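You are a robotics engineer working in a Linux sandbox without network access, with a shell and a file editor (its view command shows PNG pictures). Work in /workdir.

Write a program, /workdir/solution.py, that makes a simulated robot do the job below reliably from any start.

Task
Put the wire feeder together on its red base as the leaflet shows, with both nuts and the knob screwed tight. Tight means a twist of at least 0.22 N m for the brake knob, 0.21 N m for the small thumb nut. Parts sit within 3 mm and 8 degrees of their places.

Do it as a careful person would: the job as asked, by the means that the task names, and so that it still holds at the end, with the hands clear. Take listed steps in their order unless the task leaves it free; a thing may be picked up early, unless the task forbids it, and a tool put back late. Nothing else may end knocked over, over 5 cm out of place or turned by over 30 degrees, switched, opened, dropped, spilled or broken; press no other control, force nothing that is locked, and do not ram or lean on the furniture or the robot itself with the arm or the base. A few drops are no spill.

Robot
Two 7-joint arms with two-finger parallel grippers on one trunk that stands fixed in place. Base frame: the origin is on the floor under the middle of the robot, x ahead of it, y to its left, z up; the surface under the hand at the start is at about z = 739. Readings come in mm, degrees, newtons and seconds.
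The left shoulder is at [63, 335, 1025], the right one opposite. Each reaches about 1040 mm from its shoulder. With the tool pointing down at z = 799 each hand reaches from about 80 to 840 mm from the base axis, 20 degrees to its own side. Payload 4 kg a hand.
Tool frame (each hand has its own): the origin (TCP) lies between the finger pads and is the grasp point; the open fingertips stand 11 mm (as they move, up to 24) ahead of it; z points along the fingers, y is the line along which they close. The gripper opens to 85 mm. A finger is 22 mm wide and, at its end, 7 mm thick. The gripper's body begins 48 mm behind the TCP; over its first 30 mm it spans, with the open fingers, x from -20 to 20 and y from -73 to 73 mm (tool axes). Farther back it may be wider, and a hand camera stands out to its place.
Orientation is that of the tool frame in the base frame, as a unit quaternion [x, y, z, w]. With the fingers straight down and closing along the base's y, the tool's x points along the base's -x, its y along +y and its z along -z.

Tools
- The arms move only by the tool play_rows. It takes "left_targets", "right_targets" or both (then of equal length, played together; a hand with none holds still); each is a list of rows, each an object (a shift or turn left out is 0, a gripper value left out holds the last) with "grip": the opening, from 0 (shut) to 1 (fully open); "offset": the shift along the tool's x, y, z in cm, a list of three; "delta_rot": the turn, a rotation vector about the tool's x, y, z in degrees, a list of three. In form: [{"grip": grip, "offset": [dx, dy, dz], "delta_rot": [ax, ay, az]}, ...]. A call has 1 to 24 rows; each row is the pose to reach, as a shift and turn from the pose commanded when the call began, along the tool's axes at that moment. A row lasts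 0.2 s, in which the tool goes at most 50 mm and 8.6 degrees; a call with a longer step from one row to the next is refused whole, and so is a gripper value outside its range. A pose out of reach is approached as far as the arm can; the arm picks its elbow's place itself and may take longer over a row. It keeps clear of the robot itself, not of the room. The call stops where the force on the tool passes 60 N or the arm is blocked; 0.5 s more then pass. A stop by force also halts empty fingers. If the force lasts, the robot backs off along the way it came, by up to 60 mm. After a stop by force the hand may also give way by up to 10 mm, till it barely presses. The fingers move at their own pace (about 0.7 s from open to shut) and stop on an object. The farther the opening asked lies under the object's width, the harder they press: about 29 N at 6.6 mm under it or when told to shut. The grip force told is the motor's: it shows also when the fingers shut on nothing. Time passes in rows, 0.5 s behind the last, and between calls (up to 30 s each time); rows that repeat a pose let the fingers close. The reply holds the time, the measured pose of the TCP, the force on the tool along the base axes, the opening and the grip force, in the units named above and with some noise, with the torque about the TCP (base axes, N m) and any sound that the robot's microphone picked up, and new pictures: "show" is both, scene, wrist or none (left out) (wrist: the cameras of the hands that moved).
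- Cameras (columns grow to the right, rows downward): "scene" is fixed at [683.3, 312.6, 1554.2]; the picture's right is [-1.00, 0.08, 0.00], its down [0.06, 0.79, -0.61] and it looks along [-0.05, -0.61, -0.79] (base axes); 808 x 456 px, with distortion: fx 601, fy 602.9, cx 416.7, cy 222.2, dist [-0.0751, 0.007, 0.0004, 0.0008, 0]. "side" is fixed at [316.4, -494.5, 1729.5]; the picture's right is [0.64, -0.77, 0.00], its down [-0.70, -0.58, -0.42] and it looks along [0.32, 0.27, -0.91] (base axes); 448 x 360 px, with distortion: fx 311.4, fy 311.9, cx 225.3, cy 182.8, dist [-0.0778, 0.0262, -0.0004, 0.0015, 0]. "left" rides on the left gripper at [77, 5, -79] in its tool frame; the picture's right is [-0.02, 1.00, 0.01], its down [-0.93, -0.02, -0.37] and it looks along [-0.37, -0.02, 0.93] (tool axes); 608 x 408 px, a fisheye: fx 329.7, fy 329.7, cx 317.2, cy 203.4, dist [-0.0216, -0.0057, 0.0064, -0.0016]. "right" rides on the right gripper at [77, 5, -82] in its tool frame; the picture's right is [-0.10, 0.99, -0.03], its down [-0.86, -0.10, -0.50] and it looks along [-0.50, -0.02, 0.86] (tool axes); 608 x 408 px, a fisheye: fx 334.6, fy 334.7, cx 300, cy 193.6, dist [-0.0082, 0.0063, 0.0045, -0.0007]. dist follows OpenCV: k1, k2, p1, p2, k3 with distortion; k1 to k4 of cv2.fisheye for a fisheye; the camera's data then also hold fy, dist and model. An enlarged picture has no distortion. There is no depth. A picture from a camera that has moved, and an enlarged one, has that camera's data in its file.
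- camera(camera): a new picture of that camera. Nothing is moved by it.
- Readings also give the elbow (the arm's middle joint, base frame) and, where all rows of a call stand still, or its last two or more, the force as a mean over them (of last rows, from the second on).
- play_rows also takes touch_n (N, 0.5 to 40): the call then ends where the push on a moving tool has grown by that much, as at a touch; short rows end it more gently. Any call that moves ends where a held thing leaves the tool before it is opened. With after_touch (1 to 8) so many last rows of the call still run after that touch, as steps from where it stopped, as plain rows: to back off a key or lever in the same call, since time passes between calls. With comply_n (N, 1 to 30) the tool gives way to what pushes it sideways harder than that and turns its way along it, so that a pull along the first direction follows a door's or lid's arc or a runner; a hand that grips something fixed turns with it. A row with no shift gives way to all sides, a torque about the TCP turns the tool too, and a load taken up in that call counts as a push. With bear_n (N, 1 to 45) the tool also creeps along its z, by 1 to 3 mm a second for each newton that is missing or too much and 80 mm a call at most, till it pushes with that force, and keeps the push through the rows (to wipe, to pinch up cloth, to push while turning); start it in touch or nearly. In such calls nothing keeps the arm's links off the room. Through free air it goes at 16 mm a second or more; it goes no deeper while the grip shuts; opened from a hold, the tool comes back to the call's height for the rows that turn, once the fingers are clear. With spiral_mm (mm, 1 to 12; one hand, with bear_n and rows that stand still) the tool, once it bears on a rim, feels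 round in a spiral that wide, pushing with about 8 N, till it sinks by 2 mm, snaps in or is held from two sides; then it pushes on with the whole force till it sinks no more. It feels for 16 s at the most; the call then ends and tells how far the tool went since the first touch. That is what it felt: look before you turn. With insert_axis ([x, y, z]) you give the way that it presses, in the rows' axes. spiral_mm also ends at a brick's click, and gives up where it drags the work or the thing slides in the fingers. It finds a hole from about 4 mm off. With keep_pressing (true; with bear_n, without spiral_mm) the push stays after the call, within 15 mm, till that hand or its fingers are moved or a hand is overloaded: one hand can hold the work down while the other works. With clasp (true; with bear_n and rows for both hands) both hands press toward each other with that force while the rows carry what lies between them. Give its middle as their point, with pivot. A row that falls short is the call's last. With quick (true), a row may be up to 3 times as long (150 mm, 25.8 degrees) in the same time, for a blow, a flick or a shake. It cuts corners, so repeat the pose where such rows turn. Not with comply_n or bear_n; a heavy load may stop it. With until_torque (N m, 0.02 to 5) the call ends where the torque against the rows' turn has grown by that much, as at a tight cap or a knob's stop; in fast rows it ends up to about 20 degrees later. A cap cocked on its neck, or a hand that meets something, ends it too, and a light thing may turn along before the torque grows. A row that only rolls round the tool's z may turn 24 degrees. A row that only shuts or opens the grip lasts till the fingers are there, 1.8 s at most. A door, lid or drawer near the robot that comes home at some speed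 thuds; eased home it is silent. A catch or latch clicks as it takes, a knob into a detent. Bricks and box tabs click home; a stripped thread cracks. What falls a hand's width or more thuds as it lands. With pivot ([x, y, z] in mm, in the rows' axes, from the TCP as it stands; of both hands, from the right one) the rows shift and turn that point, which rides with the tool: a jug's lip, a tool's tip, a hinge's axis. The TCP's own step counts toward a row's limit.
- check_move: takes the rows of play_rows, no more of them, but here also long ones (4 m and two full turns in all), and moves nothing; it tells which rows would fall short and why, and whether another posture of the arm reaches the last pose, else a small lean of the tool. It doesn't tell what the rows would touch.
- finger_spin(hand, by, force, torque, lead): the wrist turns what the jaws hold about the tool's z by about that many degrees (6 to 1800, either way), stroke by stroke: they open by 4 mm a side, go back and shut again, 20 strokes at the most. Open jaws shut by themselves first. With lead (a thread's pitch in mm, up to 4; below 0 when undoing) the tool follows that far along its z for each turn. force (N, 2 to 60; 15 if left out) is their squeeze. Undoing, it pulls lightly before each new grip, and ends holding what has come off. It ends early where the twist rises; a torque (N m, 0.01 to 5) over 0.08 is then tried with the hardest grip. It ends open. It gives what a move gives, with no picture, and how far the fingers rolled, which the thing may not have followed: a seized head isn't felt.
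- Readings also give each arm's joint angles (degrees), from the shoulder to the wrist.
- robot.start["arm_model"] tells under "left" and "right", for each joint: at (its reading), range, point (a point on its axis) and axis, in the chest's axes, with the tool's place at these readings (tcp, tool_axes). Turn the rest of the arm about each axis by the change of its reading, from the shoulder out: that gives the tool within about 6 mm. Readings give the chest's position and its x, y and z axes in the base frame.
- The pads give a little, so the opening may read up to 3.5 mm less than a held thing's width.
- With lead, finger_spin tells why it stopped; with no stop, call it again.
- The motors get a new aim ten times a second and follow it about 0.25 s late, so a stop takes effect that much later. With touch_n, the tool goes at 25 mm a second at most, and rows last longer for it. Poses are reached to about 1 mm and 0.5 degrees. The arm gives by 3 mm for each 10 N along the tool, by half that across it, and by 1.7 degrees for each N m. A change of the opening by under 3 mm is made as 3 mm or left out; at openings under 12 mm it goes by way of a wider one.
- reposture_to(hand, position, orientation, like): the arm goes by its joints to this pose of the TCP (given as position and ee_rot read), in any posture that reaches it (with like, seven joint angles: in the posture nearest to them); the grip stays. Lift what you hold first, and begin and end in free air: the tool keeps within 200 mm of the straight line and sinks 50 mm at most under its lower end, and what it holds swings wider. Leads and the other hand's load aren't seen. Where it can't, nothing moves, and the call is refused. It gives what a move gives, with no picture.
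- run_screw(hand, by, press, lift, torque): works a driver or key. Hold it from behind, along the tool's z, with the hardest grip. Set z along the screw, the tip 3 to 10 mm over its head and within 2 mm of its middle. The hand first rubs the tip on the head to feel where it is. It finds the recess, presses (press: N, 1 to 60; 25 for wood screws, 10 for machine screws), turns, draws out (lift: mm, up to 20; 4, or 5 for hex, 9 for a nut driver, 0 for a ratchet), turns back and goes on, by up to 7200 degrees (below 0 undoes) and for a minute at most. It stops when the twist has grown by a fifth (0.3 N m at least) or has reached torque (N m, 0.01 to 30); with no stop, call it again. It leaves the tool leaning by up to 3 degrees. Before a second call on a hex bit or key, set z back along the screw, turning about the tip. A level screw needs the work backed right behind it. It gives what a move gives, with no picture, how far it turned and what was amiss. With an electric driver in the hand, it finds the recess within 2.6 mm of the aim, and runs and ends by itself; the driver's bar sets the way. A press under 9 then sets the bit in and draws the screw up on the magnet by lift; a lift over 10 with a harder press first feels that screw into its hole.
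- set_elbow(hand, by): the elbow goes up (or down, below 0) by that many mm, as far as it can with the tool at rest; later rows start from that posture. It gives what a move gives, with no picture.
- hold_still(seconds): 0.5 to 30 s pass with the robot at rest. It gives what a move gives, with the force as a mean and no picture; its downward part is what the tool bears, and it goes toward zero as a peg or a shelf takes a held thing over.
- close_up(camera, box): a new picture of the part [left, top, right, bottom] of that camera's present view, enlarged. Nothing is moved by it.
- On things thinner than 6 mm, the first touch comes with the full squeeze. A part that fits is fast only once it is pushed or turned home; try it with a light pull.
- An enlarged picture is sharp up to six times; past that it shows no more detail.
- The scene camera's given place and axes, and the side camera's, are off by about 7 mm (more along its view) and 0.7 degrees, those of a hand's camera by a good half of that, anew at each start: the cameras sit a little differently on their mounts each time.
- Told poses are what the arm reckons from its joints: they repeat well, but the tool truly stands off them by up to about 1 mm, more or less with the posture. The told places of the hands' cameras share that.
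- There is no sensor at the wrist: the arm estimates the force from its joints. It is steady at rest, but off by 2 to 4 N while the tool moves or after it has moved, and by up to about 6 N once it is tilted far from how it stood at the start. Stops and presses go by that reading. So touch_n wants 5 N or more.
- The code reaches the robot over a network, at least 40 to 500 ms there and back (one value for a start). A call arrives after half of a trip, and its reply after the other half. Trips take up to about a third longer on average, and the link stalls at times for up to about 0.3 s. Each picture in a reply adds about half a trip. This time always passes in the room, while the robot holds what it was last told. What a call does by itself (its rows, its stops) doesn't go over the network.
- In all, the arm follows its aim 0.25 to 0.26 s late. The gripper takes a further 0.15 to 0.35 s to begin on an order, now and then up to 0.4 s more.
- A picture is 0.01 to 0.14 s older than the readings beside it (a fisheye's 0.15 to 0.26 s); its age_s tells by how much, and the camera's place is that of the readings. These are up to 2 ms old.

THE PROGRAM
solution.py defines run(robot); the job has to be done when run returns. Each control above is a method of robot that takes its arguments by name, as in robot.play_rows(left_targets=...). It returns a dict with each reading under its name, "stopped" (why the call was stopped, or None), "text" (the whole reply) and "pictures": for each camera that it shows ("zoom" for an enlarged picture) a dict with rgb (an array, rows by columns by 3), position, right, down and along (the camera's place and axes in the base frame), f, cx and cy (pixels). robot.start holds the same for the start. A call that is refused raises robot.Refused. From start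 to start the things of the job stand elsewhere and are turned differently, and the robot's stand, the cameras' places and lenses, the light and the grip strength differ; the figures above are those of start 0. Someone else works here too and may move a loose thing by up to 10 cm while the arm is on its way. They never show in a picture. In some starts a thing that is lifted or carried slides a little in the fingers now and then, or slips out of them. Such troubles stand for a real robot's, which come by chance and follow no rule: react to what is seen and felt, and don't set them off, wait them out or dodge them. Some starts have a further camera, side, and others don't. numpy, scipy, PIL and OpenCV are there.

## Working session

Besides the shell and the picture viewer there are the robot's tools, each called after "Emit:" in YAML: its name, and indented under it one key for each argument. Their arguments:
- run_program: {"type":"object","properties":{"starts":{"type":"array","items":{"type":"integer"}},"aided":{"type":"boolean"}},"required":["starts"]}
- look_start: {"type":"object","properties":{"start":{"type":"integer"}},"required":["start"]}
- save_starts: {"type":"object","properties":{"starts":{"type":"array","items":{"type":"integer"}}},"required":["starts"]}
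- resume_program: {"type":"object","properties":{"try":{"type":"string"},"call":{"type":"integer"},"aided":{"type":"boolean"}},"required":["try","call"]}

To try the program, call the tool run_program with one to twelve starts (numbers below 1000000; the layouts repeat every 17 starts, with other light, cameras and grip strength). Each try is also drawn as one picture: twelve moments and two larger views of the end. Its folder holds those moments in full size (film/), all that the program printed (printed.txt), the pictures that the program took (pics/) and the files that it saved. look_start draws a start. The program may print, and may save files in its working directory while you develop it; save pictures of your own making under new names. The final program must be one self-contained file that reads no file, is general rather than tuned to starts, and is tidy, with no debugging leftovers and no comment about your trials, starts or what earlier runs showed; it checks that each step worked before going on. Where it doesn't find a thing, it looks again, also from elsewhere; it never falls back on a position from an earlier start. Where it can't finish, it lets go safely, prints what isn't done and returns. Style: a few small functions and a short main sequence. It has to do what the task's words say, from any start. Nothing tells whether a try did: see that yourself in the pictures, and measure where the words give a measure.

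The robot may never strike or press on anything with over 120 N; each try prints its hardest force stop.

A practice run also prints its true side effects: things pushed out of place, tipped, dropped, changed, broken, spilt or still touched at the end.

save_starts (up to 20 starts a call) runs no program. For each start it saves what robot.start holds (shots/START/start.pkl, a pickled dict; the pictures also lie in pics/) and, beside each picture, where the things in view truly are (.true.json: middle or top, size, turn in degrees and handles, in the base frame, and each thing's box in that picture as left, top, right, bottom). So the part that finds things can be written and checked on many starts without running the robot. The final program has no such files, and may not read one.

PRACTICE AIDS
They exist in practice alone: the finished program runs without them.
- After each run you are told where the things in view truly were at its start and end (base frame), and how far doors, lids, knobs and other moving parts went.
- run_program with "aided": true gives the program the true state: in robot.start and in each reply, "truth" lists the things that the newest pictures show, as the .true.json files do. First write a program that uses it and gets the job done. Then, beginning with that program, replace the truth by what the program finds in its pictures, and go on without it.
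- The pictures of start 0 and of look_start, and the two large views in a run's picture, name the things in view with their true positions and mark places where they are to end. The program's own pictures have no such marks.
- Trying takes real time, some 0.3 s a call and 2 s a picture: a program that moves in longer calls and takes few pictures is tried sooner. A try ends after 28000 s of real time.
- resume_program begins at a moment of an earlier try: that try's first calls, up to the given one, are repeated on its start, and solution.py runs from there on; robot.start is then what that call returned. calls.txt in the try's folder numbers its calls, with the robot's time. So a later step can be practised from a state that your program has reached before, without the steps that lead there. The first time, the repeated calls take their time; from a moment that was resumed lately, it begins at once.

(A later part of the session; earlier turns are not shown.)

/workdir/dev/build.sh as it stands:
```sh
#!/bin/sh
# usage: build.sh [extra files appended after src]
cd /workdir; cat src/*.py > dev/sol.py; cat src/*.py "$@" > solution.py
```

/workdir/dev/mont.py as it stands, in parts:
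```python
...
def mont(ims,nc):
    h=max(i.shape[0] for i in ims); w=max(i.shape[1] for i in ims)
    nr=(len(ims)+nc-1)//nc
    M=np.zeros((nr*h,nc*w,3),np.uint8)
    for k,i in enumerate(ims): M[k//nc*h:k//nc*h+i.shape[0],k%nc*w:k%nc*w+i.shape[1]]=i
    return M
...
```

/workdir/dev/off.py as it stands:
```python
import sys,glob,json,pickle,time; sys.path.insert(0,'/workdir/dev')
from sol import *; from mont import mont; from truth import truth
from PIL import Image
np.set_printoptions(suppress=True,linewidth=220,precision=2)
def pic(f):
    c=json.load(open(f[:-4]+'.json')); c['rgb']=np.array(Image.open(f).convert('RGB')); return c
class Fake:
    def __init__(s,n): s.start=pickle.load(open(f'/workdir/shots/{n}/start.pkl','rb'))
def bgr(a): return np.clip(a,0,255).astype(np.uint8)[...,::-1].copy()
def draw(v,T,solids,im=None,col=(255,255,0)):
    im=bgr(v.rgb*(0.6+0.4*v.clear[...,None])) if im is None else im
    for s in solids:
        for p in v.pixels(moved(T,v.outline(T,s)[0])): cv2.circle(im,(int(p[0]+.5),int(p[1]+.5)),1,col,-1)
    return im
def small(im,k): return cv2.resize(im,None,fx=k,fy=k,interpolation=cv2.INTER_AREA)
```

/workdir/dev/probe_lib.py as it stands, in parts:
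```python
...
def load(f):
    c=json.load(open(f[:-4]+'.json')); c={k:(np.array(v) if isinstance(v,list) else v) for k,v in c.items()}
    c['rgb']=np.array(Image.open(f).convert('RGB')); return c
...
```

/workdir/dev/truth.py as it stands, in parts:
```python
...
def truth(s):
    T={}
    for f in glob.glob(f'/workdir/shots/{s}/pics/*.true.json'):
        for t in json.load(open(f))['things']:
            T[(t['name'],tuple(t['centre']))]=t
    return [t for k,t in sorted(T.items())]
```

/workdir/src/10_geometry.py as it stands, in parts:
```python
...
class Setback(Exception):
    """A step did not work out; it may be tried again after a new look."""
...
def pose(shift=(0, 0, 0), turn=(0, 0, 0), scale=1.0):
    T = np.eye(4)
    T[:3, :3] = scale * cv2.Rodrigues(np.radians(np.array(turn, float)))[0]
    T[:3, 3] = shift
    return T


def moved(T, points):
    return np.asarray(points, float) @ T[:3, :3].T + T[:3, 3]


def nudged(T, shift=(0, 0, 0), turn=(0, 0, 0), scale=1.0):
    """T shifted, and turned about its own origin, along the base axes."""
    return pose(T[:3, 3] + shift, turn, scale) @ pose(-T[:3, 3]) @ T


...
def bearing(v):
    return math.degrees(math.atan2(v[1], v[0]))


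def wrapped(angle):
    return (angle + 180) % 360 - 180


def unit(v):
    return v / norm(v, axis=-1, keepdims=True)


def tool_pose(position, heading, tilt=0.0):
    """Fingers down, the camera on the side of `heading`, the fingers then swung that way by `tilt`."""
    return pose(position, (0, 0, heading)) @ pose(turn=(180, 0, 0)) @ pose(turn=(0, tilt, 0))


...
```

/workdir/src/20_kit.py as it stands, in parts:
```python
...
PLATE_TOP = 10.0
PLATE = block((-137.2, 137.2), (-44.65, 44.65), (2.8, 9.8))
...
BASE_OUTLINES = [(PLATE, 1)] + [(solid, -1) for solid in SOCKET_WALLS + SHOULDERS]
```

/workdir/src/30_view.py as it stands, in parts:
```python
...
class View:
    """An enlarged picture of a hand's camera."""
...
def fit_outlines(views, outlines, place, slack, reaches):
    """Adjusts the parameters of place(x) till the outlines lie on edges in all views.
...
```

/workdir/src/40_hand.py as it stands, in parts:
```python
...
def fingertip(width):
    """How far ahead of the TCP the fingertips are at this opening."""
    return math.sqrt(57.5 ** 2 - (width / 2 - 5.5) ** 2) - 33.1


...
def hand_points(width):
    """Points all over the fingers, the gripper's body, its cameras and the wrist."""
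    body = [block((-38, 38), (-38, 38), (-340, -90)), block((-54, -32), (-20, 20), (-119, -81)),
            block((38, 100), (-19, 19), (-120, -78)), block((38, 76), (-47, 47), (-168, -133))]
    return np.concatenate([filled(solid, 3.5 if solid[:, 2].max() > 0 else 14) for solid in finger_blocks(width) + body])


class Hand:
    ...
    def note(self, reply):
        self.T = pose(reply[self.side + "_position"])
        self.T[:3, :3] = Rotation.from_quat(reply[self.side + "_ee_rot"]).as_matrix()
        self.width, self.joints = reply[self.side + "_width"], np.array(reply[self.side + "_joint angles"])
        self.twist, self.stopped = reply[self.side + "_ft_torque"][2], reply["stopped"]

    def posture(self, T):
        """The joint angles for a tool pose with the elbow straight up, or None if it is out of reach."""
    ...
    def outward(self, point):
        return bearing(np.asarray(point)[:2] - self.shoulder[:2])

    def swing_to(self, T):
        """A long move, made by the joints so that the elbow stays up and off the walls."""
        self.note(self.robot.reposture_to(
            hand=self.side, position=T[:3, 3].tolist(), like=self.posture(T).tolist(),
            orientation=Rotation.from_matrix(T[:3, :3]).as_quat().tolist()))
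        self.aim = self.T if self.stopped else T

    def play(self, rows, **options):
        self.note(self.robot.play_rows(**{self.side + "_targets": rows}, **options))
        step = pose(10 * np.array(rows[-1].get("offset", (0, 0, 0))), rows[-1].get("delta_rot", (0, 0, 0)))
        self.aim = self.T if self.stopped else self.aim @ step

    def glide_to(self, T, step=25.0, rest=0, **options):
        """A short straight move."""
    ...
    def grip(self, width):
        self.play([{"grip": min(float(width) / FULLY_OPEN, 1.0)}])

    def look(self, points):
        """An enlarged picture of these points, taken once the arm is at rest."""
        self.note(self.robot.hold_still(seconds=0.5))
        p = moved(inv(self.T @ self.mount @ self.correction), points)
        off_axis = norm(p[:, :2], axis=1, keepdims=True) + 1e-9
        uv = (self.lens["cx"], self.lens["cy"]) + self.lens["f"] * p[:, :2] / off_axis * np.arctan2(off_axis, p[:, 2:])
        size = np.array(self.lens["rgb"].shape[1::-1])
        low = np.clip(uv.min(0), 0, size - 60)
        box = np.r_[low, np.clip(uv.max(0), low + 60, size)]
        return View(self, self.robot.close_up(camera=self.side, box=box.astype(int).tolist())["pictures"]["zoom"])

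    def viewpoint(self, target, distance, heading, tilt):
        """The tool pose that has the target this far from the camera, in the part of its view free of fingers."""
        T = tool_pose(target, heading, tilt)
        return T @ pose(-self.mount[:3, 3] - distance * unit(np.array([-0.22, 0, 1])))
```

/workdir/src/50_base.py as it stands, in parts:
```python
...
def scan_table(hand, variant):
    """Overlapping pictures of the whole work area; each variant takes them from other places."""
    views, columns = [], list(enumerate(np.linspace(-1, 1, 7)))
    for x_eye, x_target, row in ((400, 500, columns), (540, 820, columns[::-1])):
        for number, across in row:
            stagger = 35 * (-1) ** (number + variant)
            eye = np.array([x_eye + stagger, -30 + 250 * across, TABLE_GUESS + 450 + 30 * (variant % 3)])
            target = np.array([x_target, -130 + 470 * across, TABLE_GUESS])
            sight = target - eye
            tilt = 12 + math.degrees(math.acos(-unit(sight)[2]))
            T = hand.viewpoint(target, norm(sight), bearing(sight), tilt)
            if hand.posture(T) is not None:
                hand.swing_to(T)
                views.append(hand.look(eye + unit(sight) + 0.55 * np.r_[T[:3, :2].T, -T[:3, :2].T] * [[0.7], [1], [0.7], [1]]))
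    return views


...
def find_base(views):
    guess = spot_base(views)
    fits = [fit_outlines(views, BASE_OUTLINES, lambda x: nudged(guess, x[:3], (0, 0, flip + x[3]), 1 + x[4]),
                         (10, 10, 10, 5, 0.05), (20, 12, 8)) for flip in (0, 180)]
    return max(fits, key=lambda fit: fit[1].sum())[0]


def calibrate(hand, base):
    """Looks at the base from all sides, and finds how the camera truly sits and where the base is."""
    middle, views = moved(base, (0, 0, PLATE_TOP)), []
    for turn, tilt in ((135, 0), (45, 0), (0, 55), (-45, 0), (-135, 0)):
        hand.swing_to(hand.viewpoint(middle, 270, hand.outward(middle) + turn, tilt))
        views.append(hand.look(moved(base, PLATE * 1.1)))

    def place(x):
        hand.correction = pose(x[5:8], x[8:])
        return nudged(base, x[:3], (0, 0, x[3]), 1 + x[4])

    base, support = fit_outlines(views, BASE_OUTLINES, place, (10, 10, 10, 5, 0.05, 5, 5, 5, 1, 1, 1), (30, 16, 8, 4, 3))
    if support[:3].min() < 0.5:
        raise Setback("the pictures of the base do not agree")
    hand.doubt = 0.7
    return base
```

View /workdir/view/a.png

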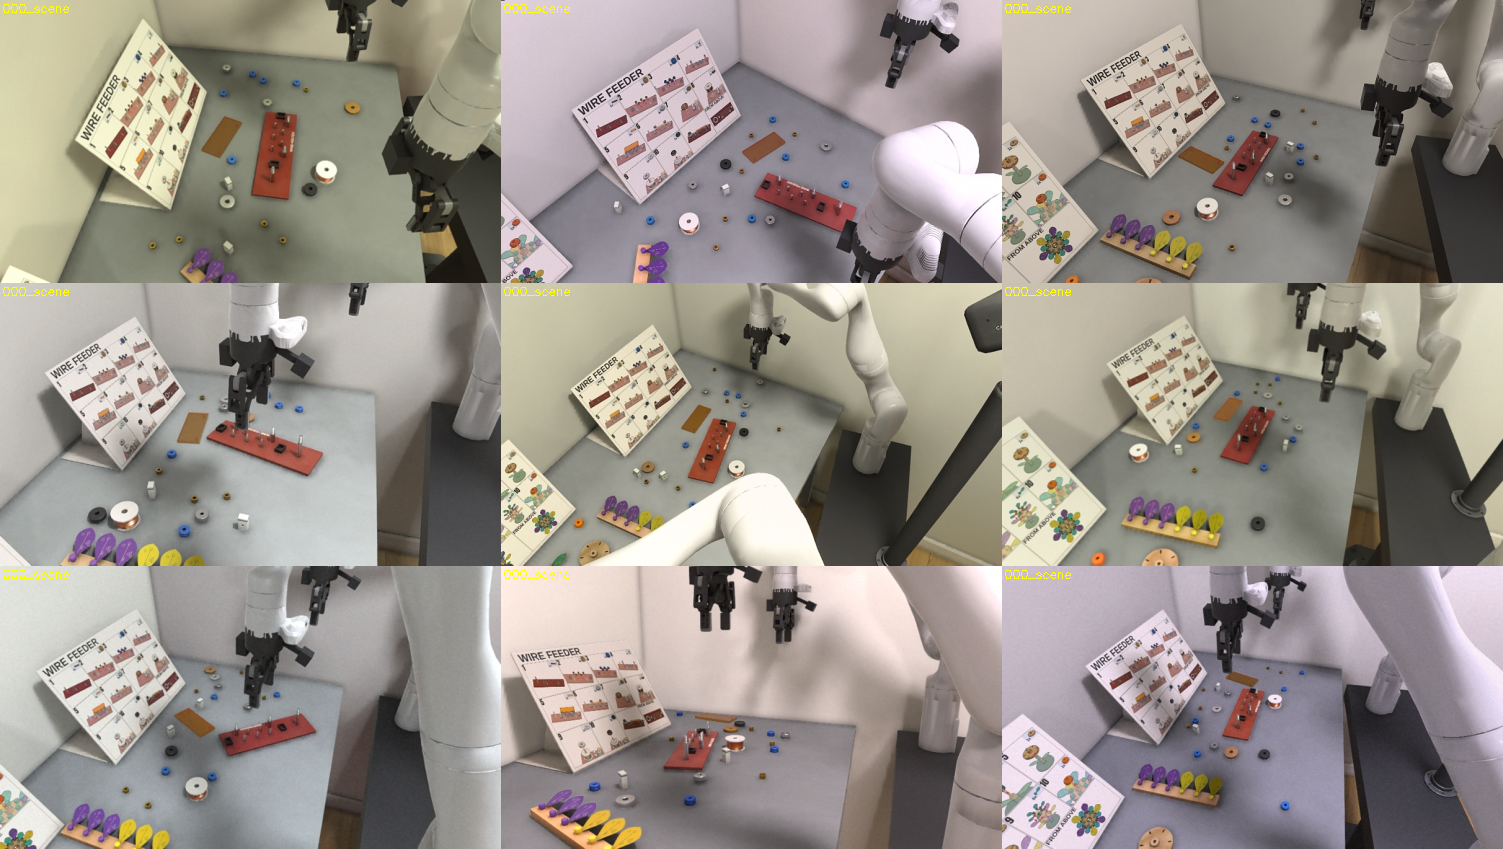

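View /workdir/view/b.png

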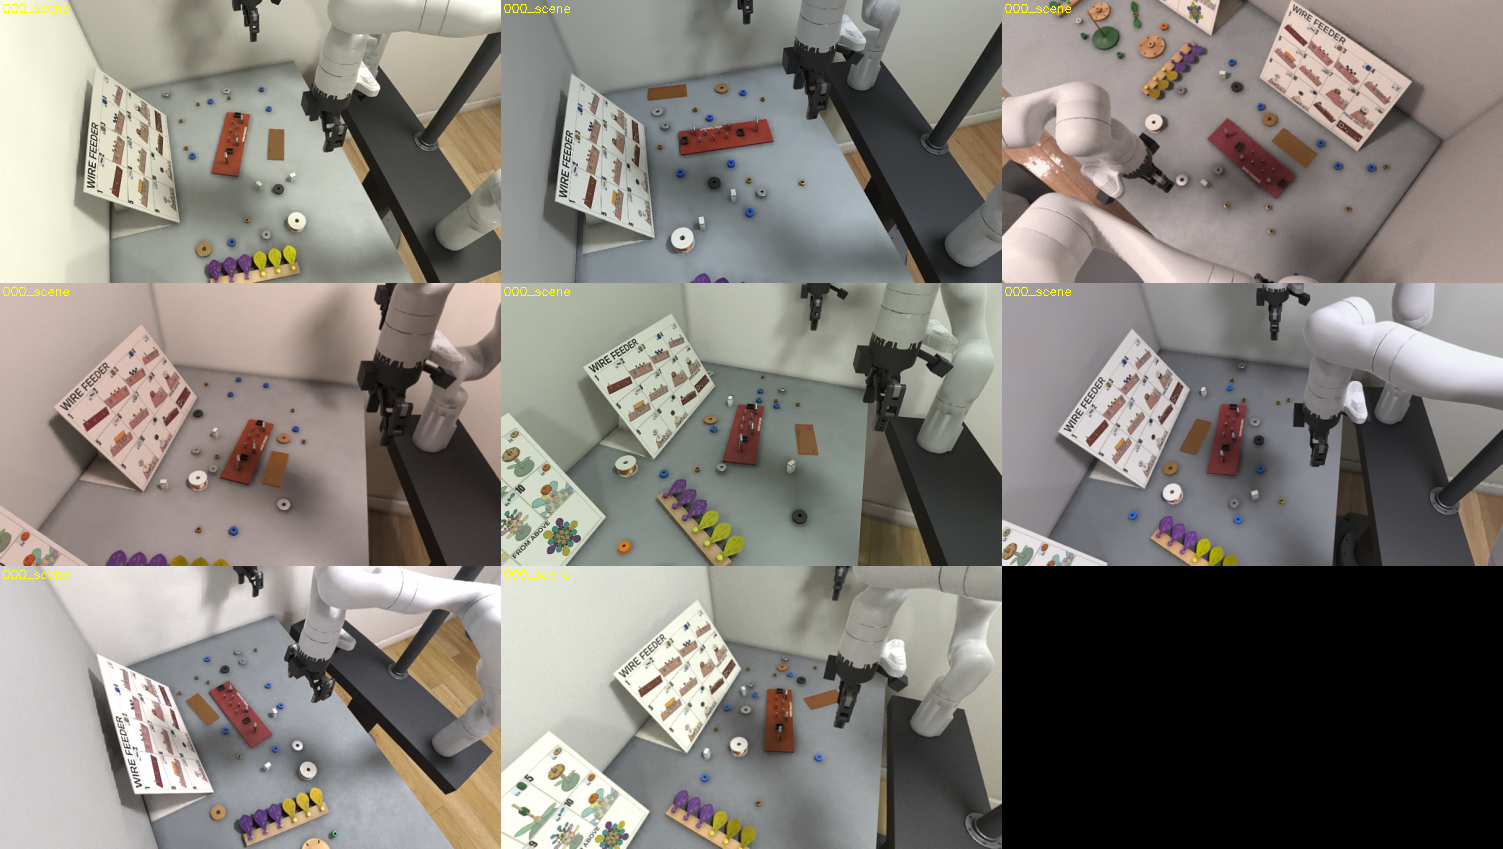

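```bash
cd /workdir && python3 - <<'E'
import re
p='src/40_hand.py'; s=open(p).read()
a=s.index('    def look(self, points):'); b=s.index('    def viewpoint')
s=s[:a]+'''    def look(self, middle, radius):
        """An enlarged picture of a ball round `middle`, taken once the arm is at rest."""
        self.note(self.robot.hold_still(seconds=0.5))
        p = moved(inv(self.T @ self.mount @ self.correction), middle)
        size, f = np.array(self.lens["rgb"].shape[1::-1]), self.lens["f"]
        uv = (self.lens["cx"], self.lens["cy"]) + f * unit(p[:2]) * math.atan2(norm(p[:2]), p[2])
        uv = np.clip(uv, 20, size - 20)
        half = np.minimum(f * math.atan2(radius, norm(p)), np.minimum(uv, size - uv))
        box = np.r_[uv - half, uv + half].astype(int).tolist()
        return View(self, self.robot.close_up(camera=self.side, box=box)["pictures"]["zoom"])

'''+s[b:]
s=s.replace('''    def play(self''','''    def park(self):
        place = (280, 480, 1150) if self.side == "left" else (300, -250, 1150)
        self.swing_to(tool_pose(place, self.outward(place)))

    def play(self''')
open(p,'w').write(s)
p='src/50_base.py'; s=open(p).read()
s=re.sub(r'views.append\(hand.look\(eye.*\n','views.append(hand.look(target, 0.55 * norm(sight)))\n',s)
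s=s.replace('((135, 0), (45, 0), (0, 55), (-45, 0), (-135, 0))','((135, 0), (45, 0), (-45, 0), (-80, 45), (-135, 0))').replace('hand.look(moved(base, PLATE * 1.1))','hand.look(middle, 160)')
open(p,'w').write(s)
E
cat > dev/p_survey.py <<'E'
def run(robot):
    import pickle,time
    np.set_printoptions(suppress=True,linewidth=200,precision=2)
    left,right=Hand(robot,'left'),Hand(robot,'right')
    pickle.dump(dict(robot.start),open('start.pkl','wb'))
    left.park(); print(left.joints,left.stopped); right.park(); print(right.joints,right.stopped)
    views=scan_table(right,0)
    t=time.process_time(); base=find_base(views); print('find',time.process_time()-t,base[:3,3],bearing(base[:,0]),norm(base[:3,0]))
    t=time.process_time(); base=calibrate(right,base); print('cal',time.process_time()-t,base[:3,3],bearing(base[:,0]),norm(base[:3,0]),right.correction[:3,3],Rotation.from_matrix(right.correction[:3,:3]).as_rotvec(degrees=True))
    pickle.dump((base,right.correction),open('cal.pkl','wb'))
    p=moved(base,(-120,28,10)); h=bearing(base[:,0])
    if abs(wrapped(h-right.outward(p)))>90: h+=180
    T=tool_pose(p+(0,0,fingertip(0)),h)
    right.swing_to(nudged(T,(0,0,110))); right.grip(0); right.glide_to(nudged(T,(0,0,8))); right.glide_to(nudged(T,(0,0,-8)),step=1,touch_n=6)
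    right.note(robot.hold_still(seconds=1)); print('touch',right.T[2,3]-T[2,3],robot.hold_still(seconds=.5)['right_wrist_force'])
    right.glide_to(nudged(T,(0,0,110)))
    print('\n'*2000)
E
dev/build.sh dev/p_survey.py && python3 - <<'E'
import sys; sys.path.insert(0,'dev')
from off import *
for s in range(17):
    h=Hand(Fake(s),'right'); b=[t for t in truth(s) if t['name']=='feeder base'][0]; m=np.array(b['centre']); m[2]=749
    print(s,m,[None if (q:=h.posture(h.viewpoint(m,270,h.outward(m)+a,t))) is None else q.round().astype(int).tolist() for a,t in ((135,0),(-80,45),(-135,0))])
h.swing_to=lambda T: print(T[:3,3],moved(T,hand_points(85)).min(0),moved(T,hand_points(85)).max(0),h.posture(T).round()); h.look=lambda *a:0
scan_table(h,0); h.park()
l=Hand(Fake(0),'left'); print(l.posture(tool_pose((280,480,1150),l.outward((280,480)))))
E
```

```text
0 [ 590. -281.  749.] [[4, 37, 0, 76, 0, 67, 137], [42, 54, 0, 73, 40, 80, -134], [6, 38, 0, 74, 0, 68, -136]]
1 [ 542. -265.  749.] [[6, 32, 0, 84, 0, 64, 137], [48, 50, 0, 83, 39, 77, -140], [10, 32, 0, 85, 0, 63, -137]]
2 [ 685. -219.  749.] [[9, 54, 0, 42, 0, 84, 136], [42, 66, 0, 47, 41, 89, -121], [12, 54, 0, 43, 0, 84, -136]]
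3 [571. -40. 749.] [[28, 45, 0, 60, 0, 75, 137], [64, 60, 0, 60, 40, 84, -127], [31, 46, 0, 59, 0, 75, -136]]
4 [ 583. -213.  749.] [[10, 38, 0, 74, 0, 68, 137], [50, 55, 0, 72, 40, 80, -134], [14, 39, 0, 72, 0, 69, -137]]
5 [ 587. -121.  749.] [[20, 43, 0, 64, 0, 73, 136], [57, 57, 0, 67, 40, 82, -131], [24, 42, 0, 66, 0, 72, -137]]
6 [483. -82. 749.] [[29, 33, 0, 83, 0, 64, 137], [71, 50, 0, 82, 39, 78, -139], [33, 32, 0, 84, 0, 64, -137]]
7 [665. -55. 749.] [[23, 60, 0, 29, 0, 91, 136], [55, 70, 0, 36, 42, 93, -116], [26, 60, 0, 29, 0, 91, -136]]
8 [ 553. -213.  749.] [[11, 34, 0, 80, 0, 66, 137], [52, 52, 0, 78, 39, 79, -137], [15, 35, 0, 80, 0, 66, -137]]
9 [ 624. -157.  749.] [[15, 46, 0, 58, 0, 76, 137], [51, 60, 0, 60, 40, 84, -127], [19, 46, 0, 58, 0, 76, -137]]
10 [ 599. -156.  749.] [[17, 42, 0, 66, 0, 72, 136], [53, 57, 0, 66, 40, 83, -130], [19, 42, 0, 66, 0, 72, -136]]
11 [ 595. -152.  749.] [[16, 42, 0, 67, 0, 71, 137], [54, 58, 0, 65, 40, 82, -130], [20, 43, 0, 65, 0, 72, -136]]
12 [ 621. -288.  749.] [[3, 42, 0, 67, 0, 71, 137], [40, 57, 0, 66, 40, 82, -131], [6, 42, 0, 66, 0, 72, -136]]
13 [ 649. -310.  749.] [[0, 46, 0, 58, 0, 76, 137], [36, 60, 0, 59, 40, 85, -127], [4, 46, 0, 57, 0, 76, -137]]
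14 [ 622. -200.  749.] [[12, 44, 0, 62, 0, 74, 136], [48, 58, 0, 64, 40, 83, -129], [15, 43, 0, 64, 0, 73, -137]]
15 [ 622. -195.  749.] [[12, 43, 0, 63, 0, 73, 137], [48, 59, 0, 62, 40, 84, -128], [15, 44, 0, 62, 0, 74, -136]]
16 [ 549. -204.  749.] [[13, 33, 0, 82, 0, 65, 137], [53, 51, 0, 78, 39, 79, -136], [15, 34, 0, 81, 0, 65, -136]]
[ 441.71 -291.43 1082.33] [ 349.14 -316.45 1066.85] [ 511.73  -11.45 1338.21] [  38.   20.    0.   95.   42.   91. -126.]
[ 371.16 -198.97 1081.62] [ 211.31 -236.32 1066.13] [ 431.78   50.44 1352.59] [  57.   13.    0.  101.   38.   90. -127.]
[ 434.33  -99.31 1082.19] [ 320.36 -142.05 1066.97] [ 502.13  123.08 1384.3 ] [  52.   28.    0.   73.   29.   97. -122.]
[ 353.96  -16.47 1082.67] [ 158.9   -74.41 1067.56] [ 399.41  141.8  1389.91] [  69.   19.    0.   85.   31.   86. -111.]
[ 401.36   71.78 1088.22] [ 242.01    2.13 1074.1 ] [ 469.3   166.4  1419.44] [ 62.  27.   0.  67.  21.  84. -86.]
[ 342.55  133.46 1083.63] [ 140.14   31.86 1068.71] [ 394.51  202.81 1398.  ] [ 72.  18.   0.  85.  27.  60. -63.]
[ 419.96  201.27 1083.92] [ 292.51    9.56 1069.05] [ 484.62  254.2  1400.01] [54. 26.  0. 73. -4. 52.  9.]
[ 576.25  225.4  1081.55] [ 325.55   76.67 1066.06] [ 611.93  288.06 1355.32] [ 55.  37.   0.  62.  28.  45. -43.]
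[ 515.49  142.57 1082.17] [ 237.31   58.18 1066.68] [ 538.06  213.85 1340.73] [ 62.  28.   0.  81.  50.  51. -80.]
[ 574.16   57.75 1081.45] [ 320.97  -14.64 1066.01] [ 601.01  138.81 1363.97] [ 53.  30.   0.  74.  40.  60. -75.]
[ 518.85  -29.88 1082.41] [ 241.31  -96.84 1066.94] [ 548.56   90.79 1336.98] [ 57.  21.   0.  93.  54.  63. -99.]
[ 584.19 -114.57 1081.86] [ 341.93 -169.43 1066.36] [ 625.43   72.32 1346.51] [ 45.  27.   0.  83.  49.  70. -98.]
[ 525.97 -207.63 1084.31] [ 269.23 -257.53 1068.98] [ 568.54    4.99 1316.48] [  46.   16.    0.  105.   60.   68. -113.]
[ 592.8  -296.17 1084.4 ] [ 382.1  -338.41 1069.08] [ 643.24  -37.29 1315.66] [  31.   23.    0.   94.   59.   70. -110.]
[ 300. -250. 1150.] [ 242.45 -326.05 1139.09] [ 400.88 -173.95 1490.  ] [18. -8.  0. 95. -0. 93. -0.]
[-34.29  -6.51   0.    93.44   0.    93.06   0.  ]
```

```bash
cd /workdir && sed -i 's/-30 + 250 \* across/-10 + 230 * across/' src/50_base.py && sed -i 's/(280, 480, 1150) if self.side == "left" else (300, -250, 1150)/(330, 520, 1100) if self.side == "left" else (380, -230, 1100)/' src/40_hand.py && dev/build.sh dev/p_survey.py
```

```text
(no output)
```

Emit:
run_program:
  starts: [3,11,12]

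```text
start 3: the program crashed; ended at 107 s after 59 calls; force stops 0; side effects: none; picture: runs/013_start3/film.png
truly, at the start (base frame, mm): feeder base middle [571.0, -40.0, 773.0], turned -8.0 degrees; cork brake ring middle [665.0, -149.0, 739.0], turned -126.0 degrees; feed spool middle [740.0, 312.0, 750.0], turned 97.0 degrees; wide pressure ring middle [764.0, -219.0, 739.0], turned -19.0 degrees; brass bush middle [640.0, 203.0, 739.0], turned -69.0 degrees; grooved roller middle [614.0, 289.0, 740.0], turned 180.0 degrees; brass bush middle [841.0, -201.0, 739.0], turned 140.0 degrees; grooved roller middle [599.0, -249.0, 740.0], turned 142.0 degrees; brass bush middle [724.0, -257.0, 739.0], turned 122.0 degrees; grooved roller middle [535.0, -253.0, 740.0], turned 93.0 degrees; brass bush middle [766.0, 154.0, 739.0], turned -134.0 degrees; grooved roller middle [655.0, -296.0, 740.0], turned 163.0 degrees; brass bush middle [578.0, 166.0, 739.0], turned -142.0 degrees; grooved roller middle [772.0, 87.0, 740.0], turned -156.0 degrees; wire guide middle [510.0, 231.0, 752.0], turned 98.0 degrees; wire guide middle [734.0, 227.0, 752.0], turned -154.0 degrees
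truly, at the end (base frame, mm): feeder base middle [571.0, -40.0, 773.0], turned -8.0 degrees; cork brake ring middle [665.0, -149.0, 739.0], turned -126.0 degrees; feed spool middle [740.0, 312.0, 750.0], turned 97.0 degrees; wide pressure ring middle [764.0, -219.0, 739.0], turned -19.0 degrees; brass bush middle [640.0, 203.0, 739.0], turned -69.0 degrees; grooved roller middle [614.0, 289.0, 740.0], turned 180.0 degrees; brass bush middle [841.0, -201.0, 739.0], turned 140.0 degrees; grooved roller middle [599.0, -249.0, 740.0], turned 142.0 degrees; brass bush middle [724.0, -257.0, 739.0], turned 122.0 degrees; grooved roller middle [535.0, -253.0, 740.0], turned 93.0 degrees; brass bush middle [766.0, 154.0, 739.0], turned -134.0 degrees; grooved roller middle [655.0, -296.0, 740.0], turned 163.0 degrees; brass bush middle [578.0, 166.0, 739.0], turned -142.0 degrees; grooved roller middle [772.0, 87.0, 740.0], turned -156.0 degrees; wire guide middle [510.0, 231.0, 752.0], turned 98.0 degrees; wire guide middle [734.0, 227.0, 752.0], turned -154.0 degrees
[-31.4   2.4   4.1  94.1  -0.2  83.6   0.6] None
[ 9.2  3.3 -8.2 93.2  0.2 83.4 -0.1] None
find 0.753229907 [575.48 -37.45 728.27] -7.511732465782343 1.090108899856085
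Traceback (most recent call last):
  File "solution.py", line 390, in run
    t=time.process_time(); base=calibrate(right,base); print('cal',time.process_time()-t,base[:3,3],bearing(base[:,0]),norm(base[:3,0]),right.correction[:3,3],Rotation.from_matrix(right.correction[:3,:3]).as_rotvec(degrees=True))
                                ~~~~~~~~~^^^^^^^^^^^^
  File "solution.py", line 377, in calibrate
    raise Setback("the pictures of the base do not agree")
<run_path>.Setback: the pictures of the base do not agree

start 11: the program crashed; ended at 123 s after 59 calls; force stops 0; side effects: none; picture: runs/013_start11/film.png
truly, at the start (base frame, mm): feeder base middle [595.0, -152.0, 769.0], turned -97.0 degrees; cork brake ring middle [731.0, -130.0, 736.0], turned -93.0 degrees; feed spool middle [512.0, 157.0, 747.0], turned 9.0 degrees; wide pressure ring middle [421.0, -22.0, 736.0], turned -124.0 degrees; brass bush middle [500.0, -282.0, 737.0], turned 24.0 degrees; grooved roller middle [774.0, -474.0, 738.0], turned 5.0 degrees; brass bush middle [434.0, -178.0, 737.0], turned 44.0 degrees; grooved roller middle [753.0, -306.0, 738.0], turned 87.0 degrees; brass bush middle [447.0, -327.0, 737.0], turned -178.0 degrees; grooved roller middle [750.0, -82.0, 738.0], turned 69.0 degrees; brass bush middle [803.0, -509.0, 737.0], turned -36.0 degrees; grooved roller middle [829.0, 90.0, 738.0], turned 104.0 degrees; brass bush middle [627.0, -477.0, 737.0], turned -88.0 degrees; grooved roller middle [721.0, -387.0, 738.0], turned -114.0 degrees; wire guide middle [770.0, 82.0, 749.0], turned 29.0 degrees; wire guide middle [449.0, -89.0, 749.0], turned 180.0 degrees
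truly, at the end (base frame, mm): feeder base middle [595.0, -152.0, 769.0], turned -97.0 degrees; cork brake ring middle [731.0, -130.0, 736.0], turned -93.0 degrees; feed spool middle [512.0, 157.0, 747.0], turned 9.0 degrees; wide pressure ring middle [421.0, -22.0, 736.0], turned -124.0 degrees; brass bush middle [500.0, -282.0, 737.0], turned 24.0 degrees; grooved roller middle [774.0, -474.0, 738.0], turned 5.0 degrees; brass bush middle [434.0, -178.0, 737.0], turned 44.0 degrees; grooved roller middle [753.0, -306.0, 738.0], turned 87.0 degrees; brass bush middle [447.0, -327.0, 737.0], turned -178.0 degrees; grooved roller middle [750.0, -82.0, 738.0], turned 69.0 degrees; brass bush middle [803.0, -509.0, 737.0], turned -36.0 degrees; grooved roller middle [829.0, 90.0, 738.0], turned 104.0 degrees; brass bush middle [627.0, -477.0, 737.0], turned -88.0 degrees; grooved roller middle [721.0, -387.0, 738.0], turned -114.0 degrees; wire guide middle [770.0, 82.0, 749.0], turned 29.0 degrees; wire guide middle [449.0, -89.0, 749.0], turned 180.0 degrees
[-28.6   2.1   7.2  94.4  -0.3  83.3   0.6] None
[12.8  3.1 -4.7 93.4  0.3 83.3 -0.1] None
find 0.804135656 [ 600.11 -154.77  730.18] -96.90873327018221 1.0396428656114065
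Traceback (most recent call last):
  File "solution.py", line 390, in run
    t=time.process_time(); base=calibrate(right,base); print('cal',time.process_time()-t,base[:3,3],bearing(base[:,0]),norm(base[:3,0]),right.correction[:3,3],Rotation.from_matrix(right.correction[:3,:3]).as_rotvec(degrees=True))
                                ~~~~~~~~~^^^^^^^^^^^^
  File "solution.py", line 377, in calibrate
    raise Setback("the pictures of the base do not agree")
<run_path>.Setback: the pictures of the base do not agree

start 12: the program crashed; ended at 114 s after 59 calls; force stops 0; side effects: none; picture: runs/013_start12/film.png
truly, at the start (base frame, mm): feeder base middle [621.0, -288.0, 779.0], turned -107.0 degrees; cork brake ring middle [514.0, -336.0, 749.0], turned -32.0 degrees; feed spool middle [756.0, -158.0, 759.0], turned -20.0 degrees; wide pressure ring middle [527.0, -87.0, 749.0], turned 65.0 degrees; brass bush middle [476.0, -474.0, 749.0], turned 149.0 degrees; grooved roller middle [695.0, -564.0, 750.0], turned -90.0 degrees; brass bush middle [792.0, -631.0, 749.0], turned -127.0 degrees; grooved roller middle [670.0, -660.0, 750.0], turned 156.0 degrees; brass bush middle [716.0, -256.0, 749.0], turned 94.0 degrees; grooved roller middle [473.0, -378.0, 750.0], turned -118.0 degrees; brass bush middle [738.0, -13.0, 749.0], turned -6.0 degrees; grooved roller middle [652.0, -10.0, 750.0], turned 84.0 degrees; brass bush middle [452.0, -321.0, 749.0], turned -121.0 degrees; grooved roller middle [565.0, -622.0, 750.0], turned 96.0 degrees; wire guide middle [847.0, -142.0, 760.0], turned -88.0 degrees; wire guide middle [728.0, -347.0, 760.0], turned 157.0 degrees
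truly, at the end (base frame, mm): feeder base middle [621.0, -288.0, 779.0], turned -107.0 degrees; cork brake ring middle [514.0, -336.0, 749.0], turned -32.0 degrees; feed spool middle [756.0, -158.0, 759.0], turned -20.0 degrees; wide pressure ring middle [527.0, -87.0, 749.0], turned 65.0 degrees; brass bush middle [476.0, -474.0, 749.0], turned 149.0 degrees; grooved roller middle [695.0, -564.0, 750.0], turned -90.0 degrees; brass bush middle [792.0, -631.0, 749.0], turned -127.0 degrees; grooved roller middle [670.0, -660.0, 750.0], turned 156.0 degrees; brass bush middle [716.0, -256.0, 749.0], turned 94.0 degrees; grooved roller middle [473.0, -378.0, 750.0], turned -118.0 degrees; brass bush middle [738.0, -13.0, 749.0], turned -6.0 degrees; grooved roller middle [652.0, -10.0, 750.0], turned 84.0 degrees; brass bush middle [452.0, -321.0, 749.0], turned -121.0 degrees; grooved roller middle [565.0, -622.0, 750.0], turned 96.0 degrees; wire guide middle [847.0, -142.0, 760.0], turned -88.0 degrees; wire guide middle [728.0, -347.0, 760.0], turned 157.0 degrees
[-23.    2.1  12.9  94.5  -0.4  83.5   0.9] None
[12.4  3.2 -5.1 93.3  0.2 83.4  0. ] None
find 0.672880736 [ 619.   -292.53  741.1 ] -107.46142602318389 0.9494607909137261
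Traceback (most recent call last):
  File "solution.py", line 390, in run
    t=time.process_time(); base=calibrate(right,base); print('cal',time.process_time()-t,base[:3,3],bearing(base[:,0]),norm(base[:3,0]),right.correction[:3,3],Rotation.from_matrix(right.correction[:3,:3]).as_rotvec(degrees=True))
                                ~~~~~~~~~^^^^^^^^^^^^
  File "solution.py", line 377, in calibrate
    raise Setback("the pictures of the base do not agree")
<run_path>.Setback: the pictures of the base do not agree
```

```bash
cd /workdir && cat >> dev/off.py <<'E'
class Run:
    def __init__(s,d):
        s.d=d; s.start=pickle.load(open(d+'/start.pkl','rb')); s.hand=Hand(s,'right'); s.files=sorted(glob.glob(d+'/pics/*zoom*.png'))
    def views(s,a=0,b=None): return [View(s.hand,pic(f)) for f in s.files[a:b]]
def rv(T): return Rotation.from_matrix(T[:3,:3]/norm(T[:3,0])).as_rotvec(degrees=True)
E
python3 - <<'E'
import sys; sys.path.insert(0,'dev')
from off import *
ims=[]
for s in (3,12):
    r=Run(f'runs/013_start{s}'); hand=r.hand; V=r.views(); base=find_base(V[:14]); views=V[14:]
    def place(x):
        hand.correction = pose(x[5:8], x[8:])
        return nudged(base, x[:3], (0, 0, x[3]), 1 + x[4])
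    b, support = fit_outlines(views, BASE_OUTLINES, place, (10, 10, 10, 5, 0.05, 5, 5, 5, 1, 1, 1), (30, 16, 8, 4, 3))
    print(b[:3,3],norm(b[:3,0]),support,hand.correction[:3,3],rv(hand.correction))
    ims+=[draw(v,b,[s for s,_ in BASE_OUTLINES]) for v in (views[0],views[2],views[3])]
cv2.imwrite('view/a.png',mont(ims,3))
E
```

```text
[571.88 -38.58 733.88] 0.9855881794699813 [0.9  0.43 0.53 0.86 0.82] [ 2.29 -6.77 21.95] [-0.15  0.17  0.05]
[ 622.26 -289.47  745.26] 0.9425346488792073 [0.9  0.68 0.49 0.88 0.84] [-2.62  0.12  0.13] [ 0.27 -0.28  0.26]
```

View /workdir/view/a.png

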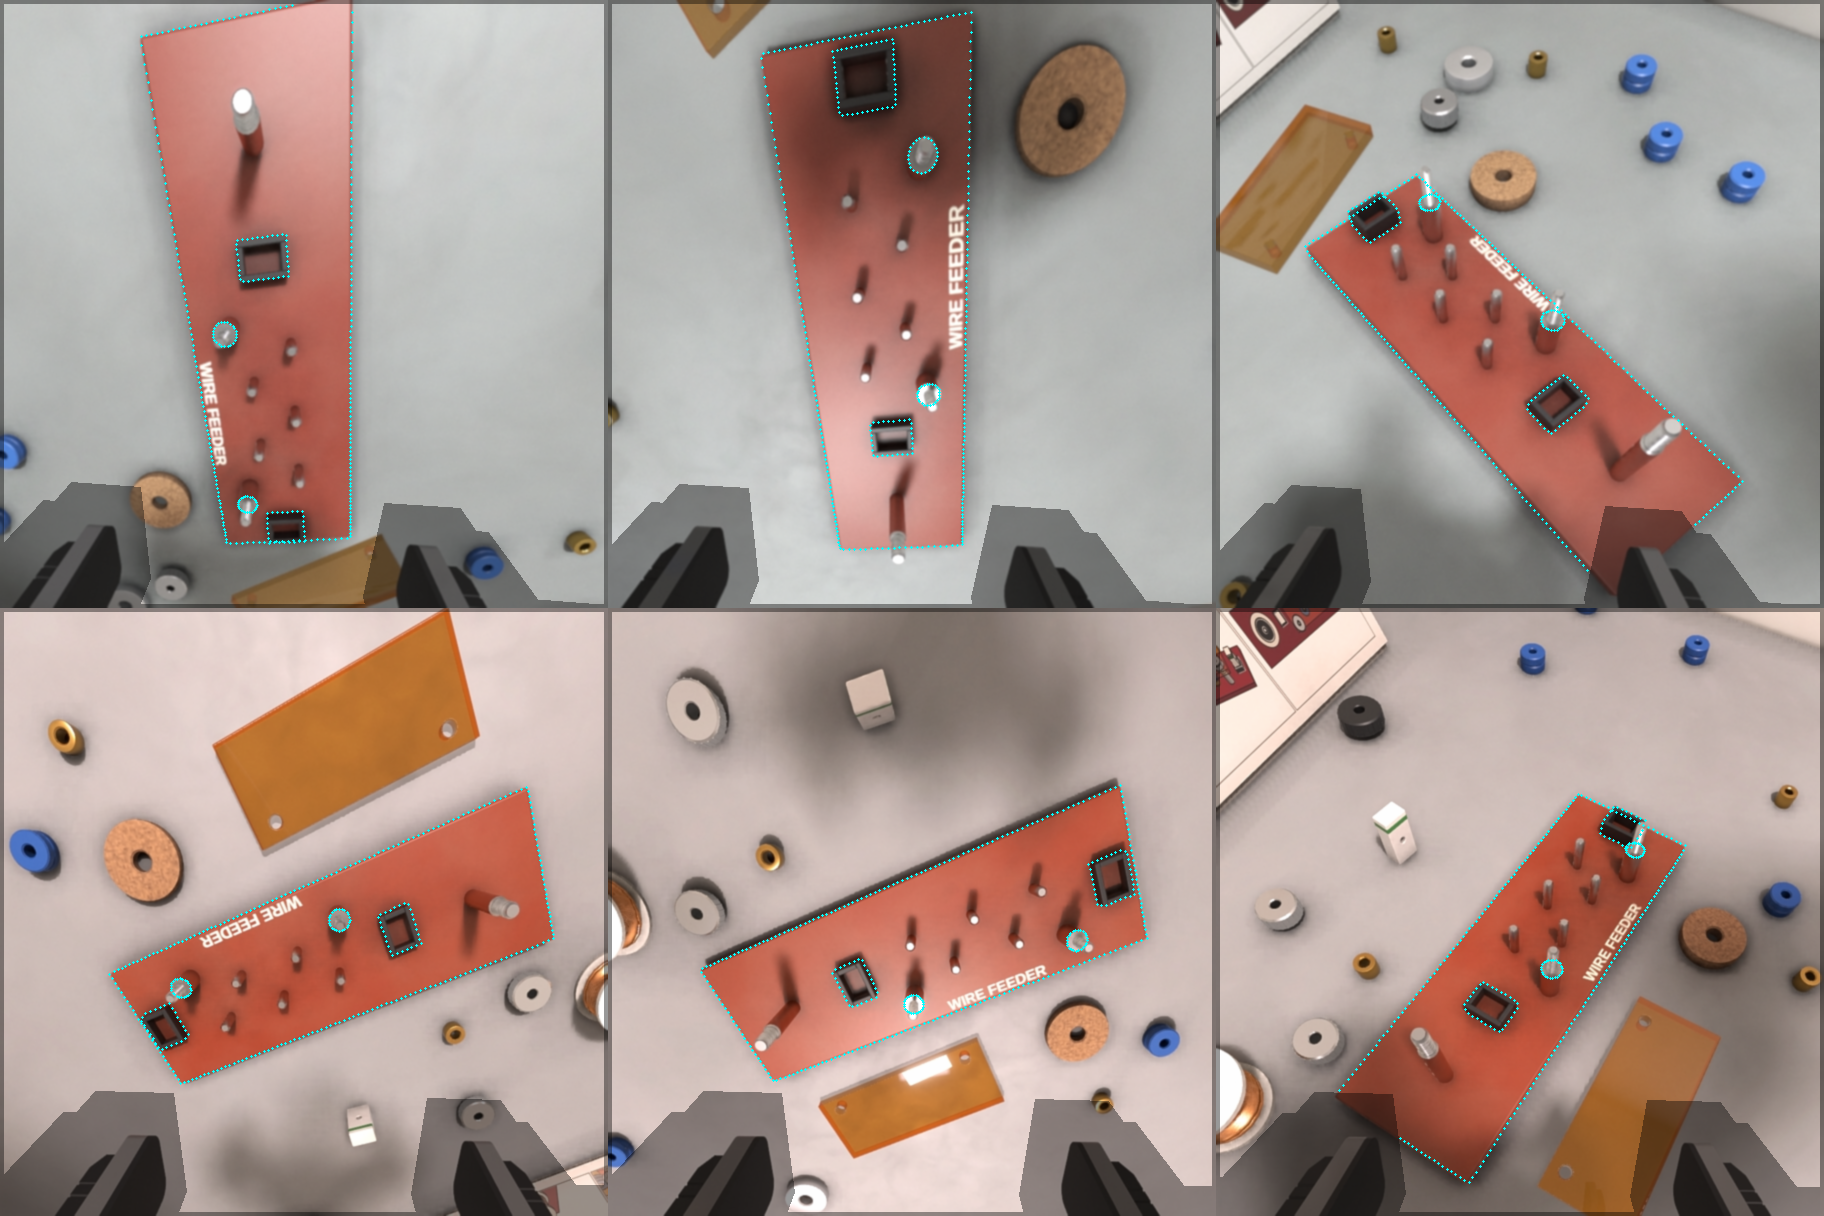

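```bash
cd /workdir && python3 - <<'E'
import sys; sys.path.insert(0,'dev')
from off import *
for s in (3,11,12):
    r=Run(f'runs/013_start{s}'); hand=r.hand; V=r.views(); base=find_base(V[:14])
    def place(x):
        hand.correction = pose(x[5:8], x[8:])
        return nudged(base, x[:3], (0, 0, x[3]), 1 + x[4])
    t=time.time()
    b, support = fit_outlines(V, BASE_OUTLINES, place, (10, 10, 10, 5, 0.05, 5, 5, 5, 1, 1, 1), (24, 14, 8, 4, 3))
    tb=[t for t in truth(s) if t['name']=='feeder base'][0]
    print(time.time()-t,b[:3,3],norm(b[:3,0]),support,hand.correction[:3,3],rv(hand.correction),tb['centre'],tb['size'][0]/275,tb['foot_top_z'])
E
```

```text
0.43523478507995605 [571.62 -38.65 733.37] 1.0826546741768417 [0.88 0.53 0.48 0.86 0.84] [-0.5  -0.21 -1.47] [-0.16  0.23  0.57] [571.0, -40.0, 773.0] 1.08 [734.0, 812.0]
0.4365220069885254 [ 595.03 -152.37  732.26] 1.0289808462733352 [0.85 0.69 0.45 0.79 0.78] [-1.31  2.46 -0.37] [-0.22  0.34  0.09] [595.0, -152.0, 769.0] 1.029090909090909 [732.0, 806.0]
0.4307539463043213 [ 622.32 -289.44  745.13] 0.9501937445106836 [0.92 0.68 0.46 0.84 0.81] [-2.4   0.88 -1.86] [ 0.33 -0.33  0.34] [621.0, -288.0, 779.0] 0.9454545454545454 [744.0, 813.0]
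```

```bash
cd /workdir && python3 - <<'E'
p='src/50_base.py'; s=open(p).read()
a=s.index('def calibrate')
s=s[:a]+'''def calibrate(hand, base, far_views):
    """Looks at the base from all sides, and finds how the camera truly sits and where the base is."""
    middle, views = moved(base, (0, 0, PLATE_TOP)), list(far_views)
    for distance, turn, tilt in ((240, 135, 0), (310, 45, 0), (240, -45, 0), (260, -80, 45), (310, -135, 0)):
        hand.swing_to(hand.viewpoint(middle, distance, hand.outward(middle) + turn, tilt))
        views.append(hand.look(middle, 160))

    def place(x):
        hand.correction = pose(x[5:8], x[8:])
        return nudged(base, x[:3], (0, 0, x[3]), 1 + x[4])

    base, support = fit_outlines(views, BASE_OUTLINES, place, (10, 10, 10, 5, 0.05, 5, 5, 5, 1, 1, 1), (24, 14, 8, 4, 3))
    if support.mean() < 0.5:
        raise Setback("the pictures of the base do not agree")
    hand.doubt = 0.7
    return base


'''
open(p,'w').write(s)
E
sed -i 's/calibrate(right,base)/calibrate(right,base,views)/' dev/p_survey.py; dev/build.sh dev/p_survey.py; rm -rf runs/013* runs/002* runs/003*; df -h . | tail -1
```

```text
/dev/vda        252G  1.6G   80G   2% /
```

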